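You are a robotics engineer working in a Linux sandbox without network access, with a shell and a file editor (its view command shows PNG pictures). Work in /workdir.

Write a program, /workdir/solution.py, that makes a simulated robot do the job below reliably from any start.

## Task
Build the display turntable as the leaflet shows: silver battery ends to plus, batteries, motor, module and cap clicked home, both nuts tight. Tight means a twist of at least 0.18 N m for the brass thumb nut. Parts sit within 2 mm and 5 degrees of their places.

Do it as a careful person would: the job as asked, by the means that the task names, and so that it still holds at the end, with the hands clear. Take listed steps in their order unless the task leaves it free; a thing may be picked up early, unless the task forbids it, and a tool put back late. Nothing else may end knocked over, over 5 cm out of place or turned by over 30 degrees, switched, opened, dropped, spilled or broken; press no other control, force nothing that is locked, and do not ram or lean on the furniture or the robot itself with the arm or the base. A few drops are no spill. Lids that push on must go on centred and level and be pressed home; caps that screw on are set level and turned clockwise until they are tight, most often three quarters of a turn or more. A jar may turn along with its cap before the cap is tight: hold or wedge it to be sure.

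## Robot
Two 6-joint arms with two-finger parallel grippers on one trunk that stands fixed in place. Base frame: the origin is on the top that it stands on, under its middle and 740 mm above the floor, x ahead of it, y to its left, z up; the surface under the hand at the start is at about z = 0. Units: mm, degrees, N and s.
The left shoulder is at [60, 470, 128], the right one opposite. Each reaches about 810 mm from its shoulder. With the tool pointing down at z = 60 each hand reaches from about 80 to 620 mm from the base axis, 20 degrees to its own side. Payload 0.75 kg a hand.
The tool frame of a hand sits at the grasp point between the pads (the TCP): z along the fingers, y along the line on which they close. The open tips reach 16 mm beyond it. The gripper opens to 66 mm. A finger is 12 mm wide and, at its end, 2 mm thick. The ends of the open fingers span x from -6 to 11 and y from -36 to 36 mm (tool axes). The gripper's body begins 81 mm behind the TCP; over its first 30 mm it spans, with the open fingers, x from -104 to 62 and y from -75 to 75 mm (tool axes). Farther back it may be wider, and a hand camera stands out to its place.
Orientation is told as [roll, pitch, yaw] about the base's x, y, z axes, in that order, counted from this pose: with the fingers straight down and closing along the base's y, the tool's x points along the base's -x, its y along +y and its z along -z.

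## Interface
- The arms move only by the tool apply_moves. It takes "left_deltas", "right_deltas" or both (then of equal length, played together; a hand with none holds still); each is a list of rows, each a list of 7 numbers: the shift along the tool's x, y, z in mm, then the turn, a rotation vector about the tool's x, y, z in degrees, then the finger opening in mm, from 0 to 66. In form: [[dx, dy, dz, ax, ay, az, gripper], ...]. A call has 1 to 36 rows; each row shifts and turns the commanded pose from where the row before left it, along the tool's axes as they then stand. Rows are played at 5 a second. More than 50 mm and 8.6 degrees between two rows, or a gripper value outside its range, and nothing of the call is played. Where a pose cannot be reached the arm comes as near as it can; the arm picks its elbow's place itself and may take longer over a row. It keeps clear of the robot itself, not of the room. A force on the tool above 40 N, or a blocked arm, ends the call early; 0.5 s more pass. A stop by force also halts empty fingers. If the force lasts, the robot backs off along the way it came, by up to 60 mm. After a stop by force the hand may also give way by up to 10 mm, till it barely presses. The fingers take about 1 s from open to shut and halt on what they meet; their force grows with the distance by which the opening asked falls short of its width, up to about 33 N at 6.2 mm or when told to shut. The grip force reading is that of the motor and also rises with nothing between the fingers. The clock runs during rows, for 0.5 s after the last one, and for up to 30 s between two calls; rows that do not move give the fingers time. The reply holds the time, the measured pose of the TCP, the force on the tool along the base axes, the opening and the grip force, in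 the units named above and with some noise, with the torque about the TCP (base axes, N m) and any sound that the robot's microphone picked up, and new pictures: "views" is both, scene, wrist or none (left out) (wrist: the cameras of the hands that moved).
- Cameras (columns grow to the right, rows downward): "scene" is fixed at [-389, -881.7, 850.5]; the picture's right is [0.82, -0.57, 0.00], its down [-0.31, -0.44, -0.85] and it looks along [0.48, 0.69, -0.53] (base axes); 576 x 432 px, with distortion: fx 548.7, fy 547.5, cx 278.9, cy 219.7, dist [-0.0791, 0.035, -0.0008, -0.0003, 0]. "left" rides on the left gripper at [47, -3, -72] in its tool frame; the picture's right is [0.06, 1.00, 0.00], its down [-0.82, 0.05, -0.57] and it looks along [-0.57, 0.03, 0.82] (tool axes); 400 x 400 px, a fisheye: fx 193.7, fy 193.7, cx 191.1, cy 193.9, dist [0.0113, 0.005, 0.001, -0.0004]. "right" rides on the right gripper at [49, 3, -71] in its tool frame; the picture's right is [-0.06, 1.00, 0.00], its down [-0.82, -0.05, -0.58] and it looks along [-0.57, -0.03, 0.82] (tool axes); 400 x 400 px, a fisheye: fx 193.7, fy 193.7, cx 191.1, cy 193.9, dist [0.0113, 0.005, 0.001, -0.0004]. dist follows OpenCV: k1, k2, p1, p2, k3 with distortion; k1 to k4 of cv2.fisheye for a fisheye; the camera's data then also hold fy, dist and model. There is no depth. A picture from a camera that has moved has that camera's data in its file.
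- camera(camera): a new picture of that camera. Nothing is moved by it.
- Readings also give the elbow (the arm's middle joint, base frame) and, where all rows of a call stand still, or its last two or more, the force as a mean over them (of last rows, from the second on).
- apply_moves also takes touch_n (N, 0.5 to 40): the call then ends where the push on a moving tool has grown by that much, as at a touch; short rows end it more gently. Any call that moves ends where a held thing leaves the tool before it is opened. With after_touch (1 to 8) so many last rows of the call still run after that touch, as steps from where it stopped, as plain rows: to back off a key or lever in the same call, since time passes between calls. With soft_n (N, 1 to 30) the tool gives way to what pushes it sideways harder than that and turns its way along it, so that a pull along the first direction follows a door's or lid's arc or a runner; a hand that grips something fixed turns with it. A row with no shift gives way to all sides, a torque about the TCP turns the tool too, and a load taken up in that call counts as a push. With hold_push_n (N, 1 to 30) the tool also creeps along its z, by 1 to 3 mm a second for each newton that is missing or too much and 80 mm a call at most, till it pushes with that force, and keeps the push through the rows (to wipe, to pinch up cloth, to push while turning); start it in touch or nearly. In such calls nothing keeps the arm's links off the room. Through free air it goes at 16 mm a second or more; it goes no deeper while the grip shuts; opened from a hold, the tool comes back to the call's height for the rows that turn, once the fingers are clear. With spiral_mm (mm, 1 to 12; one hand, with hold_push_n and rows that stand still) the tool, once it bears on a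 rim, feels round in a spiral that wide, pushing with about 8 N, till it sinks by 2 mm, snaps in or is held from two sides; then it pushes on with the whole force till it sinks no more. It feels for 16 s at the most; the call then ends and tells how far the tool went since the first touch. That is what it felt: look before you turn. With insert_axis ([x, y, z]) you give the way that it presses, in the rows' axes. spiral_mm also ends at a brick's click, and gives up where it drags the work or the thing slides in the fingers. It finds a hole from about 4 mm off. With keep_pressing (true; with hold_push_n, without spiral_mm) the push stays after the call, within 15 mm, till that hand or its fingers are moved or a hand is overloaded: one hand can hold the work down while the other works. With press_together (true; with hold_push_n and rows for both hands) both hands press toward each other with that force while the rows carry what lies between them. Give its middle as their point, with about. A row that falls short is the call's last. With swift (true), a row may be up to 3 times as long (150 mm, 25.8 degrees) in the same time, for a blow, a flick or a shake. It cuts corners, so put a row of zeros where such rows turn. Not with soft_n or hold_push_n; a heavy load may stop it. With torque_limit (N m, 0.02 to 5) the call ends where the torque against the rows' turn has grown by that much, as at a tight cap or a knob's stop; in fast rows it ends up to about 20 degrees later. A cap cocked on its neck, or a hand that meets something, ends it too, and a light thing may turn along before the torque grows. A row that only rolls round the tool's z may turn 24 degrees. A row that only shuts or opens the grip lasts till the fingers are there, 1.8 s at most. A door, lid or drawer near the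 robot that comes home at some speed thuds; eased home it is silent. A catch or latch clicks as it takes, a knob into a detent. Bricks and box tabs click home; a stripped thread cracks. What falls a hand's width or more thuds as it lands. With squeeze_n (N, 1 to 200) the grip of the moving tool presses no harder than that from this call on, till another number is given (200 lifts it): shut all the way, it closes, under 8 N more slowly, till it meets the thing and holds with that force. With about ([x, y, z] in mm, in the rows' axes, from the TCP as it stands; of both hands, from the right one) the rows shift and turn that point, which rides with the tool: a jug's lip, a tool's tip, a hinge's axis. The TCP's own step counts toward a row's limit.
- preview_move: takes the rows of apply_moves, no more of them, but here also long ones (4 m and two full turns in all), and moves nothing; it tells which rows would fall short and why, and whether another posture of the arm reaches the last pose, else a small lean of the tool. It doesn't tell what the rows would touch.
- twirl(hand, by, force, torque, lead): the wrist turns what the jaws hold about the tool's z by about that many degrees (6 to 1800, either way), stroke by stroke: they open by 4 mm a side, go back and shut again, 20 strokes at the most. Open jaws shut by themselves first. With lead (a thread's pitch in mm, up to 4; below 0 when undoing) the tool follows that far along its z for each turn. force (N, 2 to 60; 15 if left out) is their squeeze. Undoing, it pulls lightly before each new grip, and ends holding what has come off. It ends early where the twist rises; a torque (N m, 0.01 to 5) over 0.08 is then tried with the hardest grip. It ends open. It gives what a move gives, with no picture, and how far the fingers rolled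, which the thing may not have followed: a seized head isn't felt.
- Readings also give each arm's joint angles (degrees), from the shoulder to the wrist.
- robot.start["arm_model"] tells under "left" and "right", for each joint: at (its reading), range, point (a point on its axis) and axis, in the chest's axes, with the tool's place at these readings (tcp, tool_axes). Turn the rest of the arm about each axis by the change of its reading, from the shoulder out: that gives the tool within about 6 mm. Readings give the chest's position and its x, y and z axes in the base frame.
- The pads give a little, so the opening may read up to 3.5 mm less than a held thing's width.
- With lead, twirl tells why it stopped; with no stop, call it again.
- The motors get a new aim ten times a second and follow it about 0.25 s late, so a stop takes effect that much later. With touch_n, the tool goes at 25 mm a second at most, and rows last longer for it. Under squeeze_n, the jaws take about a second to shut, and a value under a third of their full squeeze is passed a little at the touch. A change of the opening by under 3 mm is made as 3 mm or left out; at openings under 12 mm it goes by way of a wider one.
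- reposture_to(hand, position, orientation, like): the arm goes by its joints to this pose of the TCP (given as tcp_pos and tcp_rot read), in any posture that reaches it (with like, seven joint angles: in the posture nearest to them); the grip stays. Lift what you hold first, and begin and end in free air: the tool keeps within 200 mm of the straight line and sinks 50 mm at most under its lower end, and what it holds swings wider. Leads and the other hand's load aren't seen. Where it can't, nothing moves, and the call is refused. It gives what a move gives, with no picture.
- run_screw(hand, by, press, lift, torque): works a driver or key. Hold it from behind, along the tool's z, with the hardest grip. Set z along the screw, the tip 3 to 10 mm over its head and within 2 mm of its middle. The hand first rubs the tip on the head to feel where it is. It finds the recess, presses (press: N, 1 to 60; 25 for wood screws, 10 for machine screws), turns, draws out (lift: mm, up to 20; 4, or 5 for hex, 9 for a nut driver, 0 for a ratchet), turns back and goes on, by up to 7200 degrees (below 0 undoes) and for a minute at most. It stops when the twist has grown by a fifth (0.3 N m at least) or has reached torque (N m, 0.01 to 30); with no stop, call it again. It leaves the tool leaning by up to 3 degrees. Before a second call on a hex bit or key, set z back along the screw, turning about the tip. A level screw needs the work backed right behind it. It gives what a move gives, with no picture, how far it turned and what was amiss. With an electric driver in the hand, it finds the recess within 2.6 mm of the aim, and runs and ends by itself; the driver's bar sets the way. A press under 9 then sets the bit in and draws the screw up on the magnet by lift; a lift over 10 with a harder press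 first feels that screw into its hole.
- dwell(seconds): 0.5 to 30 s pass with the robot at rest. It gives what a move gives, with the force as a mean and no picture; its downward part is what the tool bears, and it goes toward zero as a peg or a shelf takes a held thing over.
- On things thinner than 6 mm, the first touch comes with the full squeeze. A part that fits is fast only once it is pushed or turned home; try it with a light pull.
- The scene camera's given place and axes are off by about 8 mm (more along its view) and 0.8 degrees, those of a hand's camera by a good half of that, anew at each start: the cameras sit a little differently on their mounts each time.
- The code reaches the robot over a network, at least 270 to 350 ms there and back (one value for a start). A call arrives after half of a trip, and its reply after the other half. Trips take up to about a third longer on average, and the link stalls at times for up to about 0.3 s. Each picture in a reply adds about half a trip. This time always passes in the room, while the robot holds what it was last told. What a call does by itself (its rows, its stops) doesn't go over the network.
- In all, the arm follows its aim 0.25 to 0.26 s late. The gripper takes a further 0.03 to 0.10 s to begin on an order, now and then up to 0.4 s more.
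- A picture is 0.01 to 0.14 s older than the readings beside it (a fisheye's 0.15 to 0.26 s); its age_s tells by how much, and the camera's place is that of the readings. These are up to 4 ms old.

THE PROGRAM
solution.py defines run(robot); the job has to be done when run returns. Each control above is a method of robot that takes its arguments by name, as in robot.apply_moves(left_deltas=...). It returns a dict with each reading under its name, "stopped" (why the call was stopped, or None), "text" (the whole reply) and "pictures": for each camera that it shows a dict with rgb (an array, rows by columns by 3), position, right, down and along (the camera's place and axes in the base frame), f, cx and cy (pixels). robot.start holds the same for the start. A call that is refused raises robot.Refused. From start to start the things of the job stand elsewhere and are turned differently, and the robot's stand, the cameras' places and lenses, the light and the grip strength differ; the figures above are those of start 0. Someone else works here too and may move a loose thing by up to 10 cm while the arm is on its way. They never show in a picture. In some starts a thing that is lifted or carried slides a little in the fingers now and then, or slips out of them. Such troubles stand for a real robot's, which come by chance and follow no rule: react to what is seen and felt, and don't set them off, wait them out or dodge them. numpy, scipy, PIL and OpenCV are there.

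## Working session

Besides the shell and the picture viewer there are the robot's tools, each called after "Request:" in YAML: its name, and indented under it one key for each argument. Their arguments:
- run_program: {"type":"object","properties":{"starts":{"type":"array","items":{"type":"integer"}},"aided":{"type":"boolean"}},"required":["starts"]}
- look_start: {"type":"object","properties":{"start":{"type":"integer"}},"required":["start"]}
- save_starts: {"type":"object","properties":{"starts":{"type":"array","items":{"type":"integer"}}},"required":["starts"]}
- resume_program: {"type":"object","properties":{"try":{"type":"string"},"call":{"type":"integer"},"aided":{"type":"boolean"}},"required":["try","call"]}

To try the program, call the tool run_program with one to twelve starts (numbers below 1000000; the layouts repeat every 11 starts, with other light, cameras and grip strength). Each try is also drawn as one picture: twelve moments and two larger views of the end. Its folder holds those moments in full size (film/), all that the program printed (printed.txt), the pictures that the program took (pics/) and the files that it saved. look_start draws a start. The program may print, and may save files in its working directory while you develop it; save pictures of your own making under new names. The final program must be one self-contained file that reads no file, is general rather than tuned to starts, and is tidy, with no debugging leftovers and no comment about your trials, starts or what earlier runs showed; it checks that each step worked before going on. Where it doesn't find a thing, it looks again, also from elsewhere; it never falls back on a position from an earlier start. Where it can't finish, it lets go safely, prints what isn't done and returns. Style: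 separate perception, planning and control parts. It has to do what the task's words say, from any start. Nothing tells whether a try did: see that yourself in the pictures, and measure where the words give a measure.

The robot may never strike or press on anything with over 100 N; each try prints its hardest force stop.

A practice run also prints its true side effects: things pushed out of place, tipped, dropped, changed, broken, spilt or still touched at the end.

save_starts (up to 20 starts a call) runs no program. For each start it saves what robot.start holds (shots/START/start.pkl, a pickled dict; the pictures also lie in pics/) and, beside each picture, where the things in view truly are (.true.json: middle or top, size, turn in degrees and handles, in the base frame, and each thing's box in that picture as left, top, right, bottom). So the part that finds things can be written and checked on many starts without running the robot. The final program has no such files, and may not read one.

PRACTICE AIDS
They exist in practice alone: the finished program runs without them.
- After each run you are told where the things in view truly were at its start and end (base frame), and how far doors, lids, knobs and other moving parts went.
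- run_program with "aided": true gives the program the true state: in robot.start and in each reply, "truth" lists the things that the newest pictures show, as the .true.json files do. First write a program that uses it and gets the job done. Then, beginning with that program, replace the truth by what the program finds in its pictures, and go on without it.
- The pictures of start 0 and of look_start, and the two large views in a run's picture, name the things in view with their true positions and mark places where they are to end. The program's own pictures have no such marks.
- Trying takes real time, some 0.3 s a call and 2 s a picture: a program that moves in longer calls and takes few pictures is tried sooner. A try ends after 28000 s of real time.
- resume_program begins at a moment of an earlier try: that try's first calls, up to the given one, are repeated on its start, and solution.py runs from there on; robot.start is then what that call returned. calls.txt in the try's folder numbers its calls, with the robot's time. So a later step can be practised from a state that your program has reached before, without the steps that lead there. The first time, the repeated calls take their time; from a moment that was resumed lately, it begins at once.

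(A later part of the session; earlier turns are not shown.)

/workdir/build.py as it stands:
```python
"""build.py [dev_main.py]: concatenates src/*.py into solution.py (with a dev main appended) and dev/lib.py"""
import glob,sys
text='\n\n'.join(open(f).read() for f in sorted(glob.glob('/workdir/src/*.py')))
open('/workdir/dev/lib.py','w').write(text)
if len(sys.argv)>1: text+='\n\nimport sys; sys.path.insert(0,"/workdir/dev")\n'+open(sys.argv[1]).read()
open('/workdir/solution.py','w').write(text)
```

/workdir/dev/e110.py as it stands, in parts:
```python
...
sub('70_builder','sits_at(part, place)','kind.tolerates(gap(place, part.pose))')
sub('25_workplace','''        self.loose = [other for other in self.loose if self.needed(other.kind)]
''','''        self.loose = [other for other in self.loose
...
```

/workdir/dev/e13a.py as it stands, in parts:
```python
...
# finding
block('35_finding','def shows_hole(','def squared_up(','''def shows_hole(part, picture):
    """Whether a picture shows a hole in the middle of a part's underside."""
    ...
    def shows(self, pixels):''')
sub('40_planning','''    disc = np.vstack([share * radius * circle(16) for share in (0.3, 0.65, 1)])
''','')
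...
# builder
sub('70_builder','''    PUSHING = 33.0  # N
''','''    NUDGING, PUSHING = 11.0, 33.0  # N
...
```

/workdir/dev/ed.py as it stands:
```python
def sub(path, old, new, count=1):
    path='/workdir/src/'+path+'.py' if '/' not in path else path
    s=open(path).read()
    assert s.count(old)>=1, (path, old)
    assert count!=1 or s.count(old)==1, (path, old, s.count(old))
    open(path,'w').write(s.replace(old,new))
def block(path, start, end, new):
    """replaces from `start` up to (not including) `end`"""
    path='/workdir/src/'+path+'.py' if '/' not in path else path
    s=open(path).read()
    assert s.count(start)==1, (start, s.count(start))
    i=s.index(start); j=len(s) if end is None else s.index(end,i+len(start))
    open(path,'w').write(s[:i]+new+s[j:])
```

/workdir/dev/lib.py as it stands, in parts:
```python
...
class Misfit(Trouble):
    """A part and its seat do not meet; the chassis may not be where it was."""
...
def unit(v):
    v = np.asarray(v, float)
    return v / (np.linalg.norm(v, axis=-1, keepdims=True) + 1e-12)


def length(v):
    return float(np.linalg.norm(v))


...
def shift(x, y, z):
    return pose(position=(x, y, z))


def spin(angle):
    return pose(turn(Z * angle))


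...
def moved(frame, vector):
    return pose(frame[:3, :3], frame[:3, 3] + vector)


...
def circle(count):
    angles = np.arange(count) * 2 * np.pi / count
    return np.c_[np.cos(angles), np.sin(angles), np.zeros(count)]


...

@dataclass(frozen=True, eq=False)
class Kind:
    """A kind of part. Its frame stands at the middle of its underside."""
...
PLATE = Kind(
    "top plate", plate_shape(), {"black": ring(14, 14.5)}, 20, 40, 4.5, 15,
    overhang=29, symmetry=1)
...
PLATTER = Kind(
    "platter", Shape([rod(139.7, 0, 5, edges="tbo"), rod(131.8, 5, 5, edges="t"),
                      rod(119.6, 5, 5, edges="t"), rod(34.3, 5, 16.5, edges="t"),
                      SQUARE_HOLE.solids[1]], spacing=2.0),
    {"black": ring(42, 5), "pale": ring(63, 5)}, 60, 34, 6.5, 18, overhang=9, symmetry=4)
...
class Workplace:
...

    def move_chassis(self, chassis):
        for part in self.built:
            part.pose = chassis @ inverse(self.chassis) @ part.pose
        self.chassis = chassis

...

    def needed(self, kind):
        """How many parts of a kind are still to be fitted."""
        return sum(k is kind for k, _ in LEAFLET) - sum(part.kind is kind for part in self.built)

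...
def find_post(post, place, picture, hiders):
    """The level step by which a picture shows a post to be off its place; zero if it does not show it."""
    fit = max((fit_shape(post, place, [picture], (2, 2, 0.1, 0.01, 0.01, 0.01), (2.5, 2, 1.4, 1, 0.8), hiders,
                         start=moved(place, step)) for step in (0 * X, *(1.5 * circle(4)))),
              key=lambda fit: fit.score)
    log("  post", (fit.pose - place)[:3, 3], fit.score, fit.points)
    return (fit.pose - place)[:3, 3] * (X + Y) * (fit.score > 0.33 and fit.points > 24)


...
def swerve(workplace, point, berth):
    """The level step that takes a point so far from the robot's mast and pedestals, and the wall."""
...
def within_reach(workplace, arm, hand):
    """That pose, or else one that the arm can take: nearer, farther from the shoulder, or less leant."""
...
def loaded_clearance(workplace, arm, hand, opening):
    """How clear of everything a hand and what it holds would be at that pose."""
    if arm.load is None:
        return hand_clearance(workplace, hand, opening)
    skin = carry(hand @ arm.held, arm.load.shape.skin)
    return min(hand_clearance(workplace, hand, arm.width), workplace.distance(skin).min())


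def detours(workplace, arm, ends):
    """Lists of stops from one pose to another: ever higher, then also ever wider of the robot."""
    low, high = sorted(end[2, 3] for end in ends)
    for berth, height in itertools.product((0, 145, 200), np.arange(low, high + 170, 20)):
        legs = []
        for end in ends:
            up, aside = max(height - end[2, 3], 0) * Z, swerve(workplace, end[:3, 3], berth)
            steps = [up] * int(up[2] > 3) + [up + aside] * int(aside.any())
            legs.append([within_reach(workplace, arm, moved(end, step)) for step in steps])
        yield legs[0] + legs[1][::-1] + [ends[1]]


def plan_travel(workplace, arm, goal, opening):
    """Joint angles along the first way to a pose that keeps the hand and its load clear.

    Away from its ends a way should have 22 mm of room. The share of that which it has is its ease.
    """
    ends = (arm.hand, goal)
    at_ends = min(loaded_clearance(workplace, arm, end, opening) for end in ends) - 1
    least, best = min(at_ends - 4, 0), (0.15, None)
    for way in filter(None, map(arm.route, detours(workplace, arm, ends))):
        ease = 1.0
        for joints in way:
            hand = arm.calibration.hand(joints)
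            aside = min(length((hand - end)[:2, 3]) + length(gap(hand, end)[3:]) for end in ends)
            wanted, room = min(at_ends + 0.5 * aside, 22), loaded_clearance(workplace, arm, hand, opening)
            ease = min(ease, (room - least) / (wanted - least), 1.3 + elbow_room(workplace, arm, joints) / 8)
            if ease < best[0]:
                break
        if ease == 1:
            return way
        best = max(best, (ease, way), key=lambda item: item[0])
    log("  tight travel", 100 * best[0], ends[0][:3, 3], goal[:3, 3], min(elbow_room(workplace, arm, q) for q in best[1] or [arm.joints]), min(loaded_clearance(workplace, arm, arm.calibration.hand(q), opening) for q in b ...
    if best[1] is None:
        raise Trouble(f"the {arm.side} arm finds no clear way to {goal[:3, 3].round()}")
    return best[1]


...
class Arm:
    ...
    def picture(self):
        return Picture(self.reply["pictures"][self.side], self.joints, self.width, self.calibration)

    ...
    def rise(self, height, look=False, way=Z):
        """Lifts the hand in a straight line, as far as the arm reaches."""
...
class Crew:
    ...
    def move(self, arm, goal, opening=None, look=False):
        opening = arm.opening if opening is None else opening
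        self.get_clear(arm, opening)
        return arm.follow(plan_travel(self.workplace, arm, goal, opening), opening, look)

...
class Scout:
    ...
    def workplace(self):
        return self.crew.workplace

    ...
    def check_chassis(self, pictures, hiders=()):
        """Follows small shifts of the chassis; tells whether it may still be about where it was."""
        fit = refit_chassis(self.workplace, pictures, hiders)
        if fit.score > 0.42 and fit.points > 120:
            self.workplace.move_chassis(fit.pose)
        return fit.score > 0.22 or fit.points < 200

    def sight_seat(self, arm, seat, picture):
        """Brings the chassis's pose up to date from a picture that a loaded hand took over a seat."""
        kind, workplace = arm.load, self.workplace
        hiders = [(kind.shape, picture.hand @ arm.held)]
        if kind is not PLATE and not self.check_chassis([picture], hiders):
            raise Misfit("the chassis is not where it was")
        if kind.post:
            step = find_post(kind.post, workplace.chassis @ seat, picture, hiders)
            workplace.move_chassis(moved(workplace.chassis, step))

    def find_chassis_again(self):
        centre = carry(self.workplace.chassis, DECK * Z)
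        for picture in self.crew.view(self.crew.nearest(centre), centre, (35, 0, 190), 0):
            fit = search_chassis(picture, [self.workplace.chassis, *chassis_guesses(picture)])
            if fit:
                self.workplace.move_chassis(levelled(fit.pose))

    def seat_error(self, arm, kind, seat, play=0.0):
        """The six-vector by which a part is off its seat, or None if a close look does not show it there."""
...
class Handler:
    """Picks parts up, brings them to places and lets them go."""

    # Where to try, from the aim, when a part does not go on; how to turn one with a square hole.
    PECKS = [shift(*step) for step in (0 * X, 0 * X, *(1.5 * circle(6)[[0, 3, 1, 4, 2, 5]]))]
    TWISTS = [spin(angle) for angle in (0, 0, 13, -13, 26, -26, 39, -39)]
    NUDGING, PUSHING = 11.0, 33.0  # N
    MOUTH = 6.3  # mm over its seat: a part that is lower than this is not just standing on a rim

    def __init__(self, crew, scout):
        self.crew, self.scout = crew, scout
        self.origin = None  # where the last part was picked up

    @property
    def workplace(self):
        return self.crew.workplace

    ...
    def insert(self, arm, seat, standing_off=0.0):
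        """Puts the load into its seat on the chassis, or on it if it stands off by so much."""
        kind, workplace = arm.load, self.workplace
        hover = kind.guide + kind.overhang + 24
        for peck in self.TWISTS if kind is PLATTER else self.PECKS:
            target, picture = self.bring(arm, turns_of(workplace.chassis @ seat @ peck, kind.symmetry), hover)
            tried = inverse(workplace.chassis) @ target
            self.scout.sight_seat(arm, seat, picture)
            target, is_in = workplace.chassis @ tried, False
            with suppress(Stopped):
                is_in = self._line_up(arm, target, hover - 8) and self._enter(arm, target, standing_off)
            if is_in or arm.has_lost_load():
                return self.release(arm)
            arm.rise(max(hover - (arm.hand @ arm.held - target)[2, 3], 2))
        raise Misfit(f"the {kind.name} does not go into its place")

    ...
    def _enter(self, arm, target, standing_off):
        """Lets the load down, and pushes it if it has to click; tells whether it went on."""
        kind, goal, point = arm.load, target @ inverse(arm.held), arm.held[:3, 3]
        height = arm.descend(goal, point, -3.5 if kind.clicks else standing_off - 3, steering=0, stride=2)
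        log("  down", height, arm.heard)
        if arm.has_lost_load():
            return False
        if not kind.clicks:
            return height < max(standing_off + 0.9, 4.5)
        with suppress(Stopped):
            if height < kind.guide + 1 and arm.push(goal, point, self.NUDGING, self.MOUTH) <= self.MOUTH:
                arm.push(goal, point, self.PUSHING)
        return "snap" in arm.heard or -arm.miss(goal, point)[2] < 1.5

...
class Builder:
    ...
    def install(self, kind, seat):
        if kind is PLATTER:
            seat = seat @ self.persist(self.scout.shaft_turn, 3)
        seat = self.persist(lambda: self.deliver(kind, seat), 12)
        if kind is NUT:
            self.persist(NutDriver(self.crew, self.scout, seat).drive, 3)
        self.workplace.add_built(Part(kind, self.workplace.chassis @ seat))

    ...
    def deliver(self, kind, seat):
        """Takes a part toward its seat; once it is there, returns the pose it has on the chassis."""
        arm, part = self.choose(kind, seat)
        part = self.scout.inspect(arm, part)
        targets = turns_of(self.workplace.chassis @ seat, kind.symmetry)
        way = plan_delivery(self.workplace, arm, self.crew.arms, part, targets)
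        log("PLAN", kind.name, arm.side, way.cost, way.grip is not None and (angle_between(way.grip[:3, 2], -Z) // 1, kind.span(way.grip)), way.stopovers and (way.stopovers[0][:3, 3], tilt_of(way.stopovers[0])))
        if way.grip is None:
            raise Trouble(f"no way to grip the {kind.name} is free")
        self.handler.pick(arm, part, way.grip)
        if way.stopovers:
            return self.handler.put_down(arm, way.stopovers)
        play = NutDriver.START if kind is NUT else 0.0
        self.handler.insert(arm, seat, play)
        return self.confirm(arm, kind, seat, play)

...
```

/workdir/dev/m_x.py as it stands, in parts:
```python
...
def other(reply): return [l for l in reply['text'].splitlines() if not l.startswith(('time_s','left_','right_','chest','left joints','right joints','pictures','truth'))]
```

```bash
cd /workdir/dev; cat > e18a.py <<'E'
from ed import *
sub('25_workplace','''    def move_chassis(self, chassis):
        for part''','''    def move_chassis(self, chassis):
        chassis = moved(chassis, (self.mat - chassis)[2, 3] * Z)
        for part''')
sub('25_workplace','''    def needed(self, kind):''','''    def forget_around(self, part):
        """Drops the sightings next to a part, so that only those count which are made again."""
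        self.loose = [other for other in self.loose if other is part or length(other.middle - part.middle) > 50]

    def needed(self, kind):''')
sub('70_builder','max(standing_off + 0.9, 4.5)','max(standing_off + 2.1, 4.5)')
sub('70_builder','''        if way.grip is None:
            raise''','''        if way.grip is None:
            self.workplace.forget_around(part)
            raise''')
sub('70_builder','''    # Where to try, from the aim, when a part does not go on; how to turn one with a square hole.
    PECKS = [shift(*step) for step in (0 * X, 0 * X, *(1.5 * circle(6)[[0, 3, 1, 4, 2, 5]]))]
    TWISTS = [spin(angle) for angle in (0, 0, 13, -13, 26, -26, 39, -39)]
''','')
sub('70_builder','for peck in self.TWISTS if kind is PLATTER else self.PECKS:','for peck in pecks(kind):')
sub('70_builder','self.deliver(kind, seat), 12)','self.deliver(kind, seat), 15)')
sub('40_planning','''@dataclass
class Carry:''','''def pecks(kind):
    """The shifts and turns off the aim with which a part is tried, till it goes on."""
    if kind is PLATTER:
        return [spin(angle) for angle in (0, 0, 13, -13, 26, -26, 39, -39)]
    angles = (0, 0, 1, -1) if kind is PLATE else (0, 0)
    return [spin(angle) for angle in angles] + [shift(*step) for step in 1.5 * circle(6)[[3, 0, 4, 1, 2, 5]]]


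@dataclass
class Carry:''')
block('40_planning','def detours(','def plan_travel(','''def arches(workplace, arm, ends):
    """Lists of stops from one pose to another: ever higher, then also ever wider of the robot."""
    low, high = sorted(end[2, 3] for end in ends)
    for berth, height in itertools.product((0, 145, 200), np.arange(low, high + 170, 20)):
        legs = []
        for end in ends:
            up, aside = max(height - end[2, 3], 0) * Z, swerve(workplace, end[:3, 3], berth)
            steps = [up] * int(up[2] > 3) + [up + aside] * int(aside.any())
            legs.append([within_reach(workplace, arm, moved(end, step)) for step in steps])
        yield legs[0] + legs[1][::-1] + [ends[1]]


def sidestep(workplace, arm, hand, opening):
    """The level step, if any, after which a hand has more room to rise."""
    def room(step):
        ways = [step / 2, *(step + up * Z for up in range(0, 100, 15))]
        return min(loaded_clearance(workplace, arm, moved(hand, way), opening) for way in ways)

    return max([0 * X, *20 * circle(8)], key=lambda step: min(room(step), 10) - 0.1 * length(step))


def detours(workplace, arm, ends, opening):
    """Lists of stops from one pose to another; the last ones step out from beside what is in the way."""
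    yield from arches(workplace, arm, ends)
    steps = [sidestep(workplace, arm, end, opening) for end in ends]
    outs = [moved(end, step) for end, step in zip(ends, steps)]
    for stops in arches(workplace, arm, outs) if np.any(steps) else ():
        yield [outs[0], *stops, ends[1]]


''')
sub('40_planning','detours(workplace, arm, ends))','detours(workplace, arm, ends, opening))')
sub('35_finding','''is off its place; zero if it does not show it."""''','''is off its place; zero if it does not show it."""''') if 0 else None
sub('35_finding','''to be off its place; zero if it does not show it."""''','''to be off its place, or None if it does not show it."""''')
sub('35_finding','''(X + Y) * (fit.score > 0.33 and fit.points > 24)''','''(X + Y) if fit.score > 0.33 and fit.points > 24 else None''')
block('60_crew','    def sight_seat(','    def find_chassis_again(','''    def sight_seat(self, arm, seat, picture):
        """Brings the chassis's pose up to date from a picture that a loaded hand took over a seat."""
        kind, hover = arm.load, arm.hand
        if kind is not PLATE and not self.check_chassis([picture], [(kind.shape, picture.hand @ arm.held)]):
            raise Misfit("the chassis is not where it was")
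        if kind.post and not self._sight_post(arm, seat, picture):  # the load may hide it
            aside = within_reach(self.workplace, arm, moved(hover, -22 * unit(hover[:3, 0] * (X + Y))))
            self._sight_post(arm, seat, self.crew.move(arm, aside, look=True))
            self.crew.move(arm, hover)

    def _sight_post(self, arm, seat, picture):
        kind, chassis = arm.load, self.workplace.chassis
        step = find_post(kind.post, chassis @ seat, picture, [(kind.shape, picture.hand @ arm.held)])
        if step is not None:
            self.workplace.move_chassis(moved(chassis, step))
        return step is not None

''')
E
python3 e18a.py; cd ..; python3 build.py dev/m_full.py; cat dev/simall.sh; cat dev/sim.py | head -80
```

```text
#!/bin/bash
export OMP_NUM_THREADS=1 OPENBLAS_NUM_THREADS=1
timeout 560 python3 sim.py "range(0,11,2)" $1 > s0.txt 2>&1 &
timeout 560 python3 sim.py "range(1,11,2)" $1 > s1.txt 2>&1; wait; cat s0.txt s1.txt | grep -av '^ *$' | cut -c1-330
"""kinematic dry run of the Builder: python3 sim.py LAYOUTS [seed] ; seed>0 displaces parts at random"""
import sys,pickle,time,lib
from lib import *
np.set_printoptions(precision=0,suppress=True,linewidth=200)
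KINDS={k.name:k for k,_ in LEAFLET}
OUT=[]; V='-v' in sys.argv
def log(*a):
    if a[0]=='PLAN':
        if V or a[3]>4: OUT.append(f"{a[1]}:{a[2][0]}{a[3]:.0f}"+(f"/{a[4][0]:.0f}" if a[4] else '')+(f"w{a[4][1]:.0f}" if a[4] and a[4][1]!=KINDS[a[1]].width else '')+(f"->{a[5][0][:2]}" if a[5] else ''))
    elif a[0] in('TROUBLE','  tight travel','  no view'): OUT.append('\n  !'+' '.join(f'{x:.0f}' if isinstance(x,float) else str(x) for x in a)+'\n  ')
lib.log=log; lib.print=lambda *a:None
class Fake:
    def __init__(s,start): s.start=start
    class Refused(Exception): pass
class Pic:
    def __init__(s,arm): s.hand=arm.hand
B=[None]; WORST=[0,'']; ROWS=[0]
def settle(arm,aim):
    arm.aim=aim; arm.joints=aim-arm.chain.dead_band(aim)[0]; arm.width=max(arm.opening,arm.span if arm.load else getattr(arm,'between',0) if arm.opening==0 else 0)
def _send(s,steps,aim,look=False,**o): ROWS[0]+=len(steps)+4; settle(s,aim)
Arm._send=_send; Arm.picture=lambda s:Pic(s)
def reposture(s,j): settle(s,np.array(j)); s.knows_aim=True
Arm.reposture=reposture
def body(s,f):
    W=carry(f,[(-6,89,-74),(-6,-89,-74),(-19,0,-70),(43,0,-119)])-s.chain.shoulder*(X+Y)
    return np.linalg.norm(np.maximum(np.c_[np.hypot(W[:,0],W[:,1])-110,W[:,2]-103],0),axis=1).min()<5
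Arm.meets_own_body=body
def put(s,frame):
    q=s.solve(frame,s.joints)
    if q is None: raise Stopped('out of reach')
    settle(s,s.chain.holding(q))
def descend(s,goal,point,height,**o): height=max(height,0); put(s,moved(goal,height*Z)); ROWS[0]+=40; return height
Arm.descend=descend; Arm.align=lambda s,goal,point,**k: put(s,goal)
def push(s,goal,point,limit,lowest=0): s.heard='snap'; return 0
Arm.push=push
_follow=Arm.follow
def follow(s,way,opening=None,look=False):
    for q in way:
        if body(s,s.calibration.hand(q)): OUT.append(f'\n  !body {s.calibration.hand(q)[:3,3]}\n  '); break
    return _follow(s,way,opening,look)
Arm.follow=follow
lib.track=lambda part,pic,**k: True; lib.find_grasp=lambda k,e,p:e; lib.find_slide=lambda *a:None; lib.refit_chassis=lambda w,*a:Fit(w.chassis,1,None,300)
lib.find_in_seat=lambda w,k,seat,p,play: np.zeros(6); lib.find_post=lambda *a: np.zeros(3); lib.square_turn=lambda s,g,p: spin(RNG.uniform(0,90)); lib.shows_hole=lambda part,p: part.pose[:3,2]@TRUE[0]>0
TRUE=[None]
def inspect(s,arm,part):
    s.crew.close_views(arm,part.position+part.kind.height*Z,part.kind.viewing_distance)
    if 20<tilt_of(part.pose)<40 and getattr(part,'first',None) is None: part.pose=shift(*part.position[:2],s.workplace.floor(part.position))
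    if 97<tilt_of(part.pose)<106 and part.score==1: part.pose=moved(pose(turn_between(part.pose[:3,2],part.pose[:3,2]*(X+Y))@part.pose[:3,:3],part.position),-0.5*Z)
    if part.kind is CAP: TRUE[0]=part.pose[:3,2]; s._tell_ends(arm,part,[None])
    return part
Scout.inspect=inspect
_pick=Handler.pick
def pick(s,arm,part,grip): arm.between=part.kind.span(grip); _pick(s,arm,part,grip)
Handler.pick=pick
def drive(s):
    s.scout.seat_error(s.arm,NUT,s.seat); s.come_down(6,150); s.arm.roll(300); s.arm.rise(20); s.come_down(.3,30); s.arm.rise(20); return True
NutDriver.drive=drive
def survey(s): raise Trouble('survey')
def go(n,seed):
    global RNG; RNG=np.random.default_rng(seed*100+n)
    C,parts=pickle.load(open('/workdir/dev/layouts.pkl','rb'))[n]
    b=Builder(Fake(pickle.load(open(f'/workdir/shots/{n}/start.pkl','rb')))); w=b.crew.workplace=Workplace(C)
    w.loose=[Part(KINDS[k],f) for k,f in parts]
    for p in w.loose: p.first=1
    if seed:
        for i in RNG.permutation(16)[:8]:
            p=w.loose[i]
            for _ in range(30):
                c=p.position+RNG.uniform(40,100)*circle(360)[RNG.integers(360)]; fl=w.floor(c+p.kind.radius*circle(16)); c[2]=fl[0]
                f=shift(*c)@spin(RNG.uniform(0,360)); sk=carry(f,p.kind.shape.skin)
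                if np.ptp(fl)==0 and all(w.could_lie_at(x) for x in sk[::3]) and w.room(np.vstack([sk,c+7*Z]),p).min()>10 and min(length((c-a.chain.shoulder)[:2]) for a in b.crew.arms)<560: p.pose=f; break
    if '-t' in sys.argv:
        for p in w.loose:
            if p.kind in (MODULE,NUT,CAP,MOTOR) and tilt_of(p.pose)<5:
                p.pose=shift(*p.position[:2],w.floor(p.position))@spin(RNG.uniform(0,360))@p.kind.tipped(RNG.choice([90,180] if p.kind is not MOTOR else [90]),RNG.choice([0,90]) if p.kind is MODULE else 0)
    for a in b.crew.arms: a.reposture(a.solve(rest_pose(a)))
    OUT.clear(); ROWS[0]=0; t=time.time(); fails=[]
    Scout.survey=survey
    for kind,seat in LEAFLET:
        try: b.install(kind,seat)
```

```bash
cd /workdir/dev; ./simall.sh 0 2>&1 | cut -c1-220 | head -60
```

```text
0 0 31s rows 6707 battery:l19/27w50->[115. 180.] module:l5/7 blue gear:r4/14 red gear:r5/0->[199. -45.] platter:r6/21 cap:r16/97->[189.  -8.] cap:r9/61->[196. -45.]
2 0 19s rows 5564 nut:r7/21 nut:l11/36
4 0 20s rows 5434 battery:l6/13 module:l7/17
6 0 24s rows 5502 battery:l8/18 ball:l7/21
8 0 28s rows 6413 battery:l8/14 blue gear:r5/0->[175. -30.] red gear:r5/0->[175. -30.] ball:l9/21 
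  !  tight travel 79 [348. -72.  75.] [362. 111. 161.] 278 17 23
   cap:r5/0->[187.   0.]
10 0 15s rows 5436 ball:l4/14 ball:l5/14
1 0 28s rows 6966 battery:l10/0w50->[163.  30.] battery:l8/0->[163.  30.] blue gear:l5/14 red gear:r5/0->[175.  15.] platter:r6/0->[127. -75.] cap:r5/0->[187.   0.]
3 0 26s rows 6141 battery:l9/7->[127. 135.] battery:l5/13 nut:l5/0->[187.   0.] ball:l5/14
5 0 22s rows 5764 battery:l7/18 nut:l6/0->[187.   0.]
7 0 22s rows 6614 blue gear:r5/0->[175.  15.] red gear:r5/0->[175.  15.] platter:r6/0->[127. -75.] cap:r5/0->[187.   0.]
9 0 30s rows 6609 module:l16/31->[139. 105.] blue gear:l5/14 red gear:r6/7->[175. -30.] nut:l8/20 platter:r6/0->[127. -75.] cap:r5/0->[187.   0.]
```

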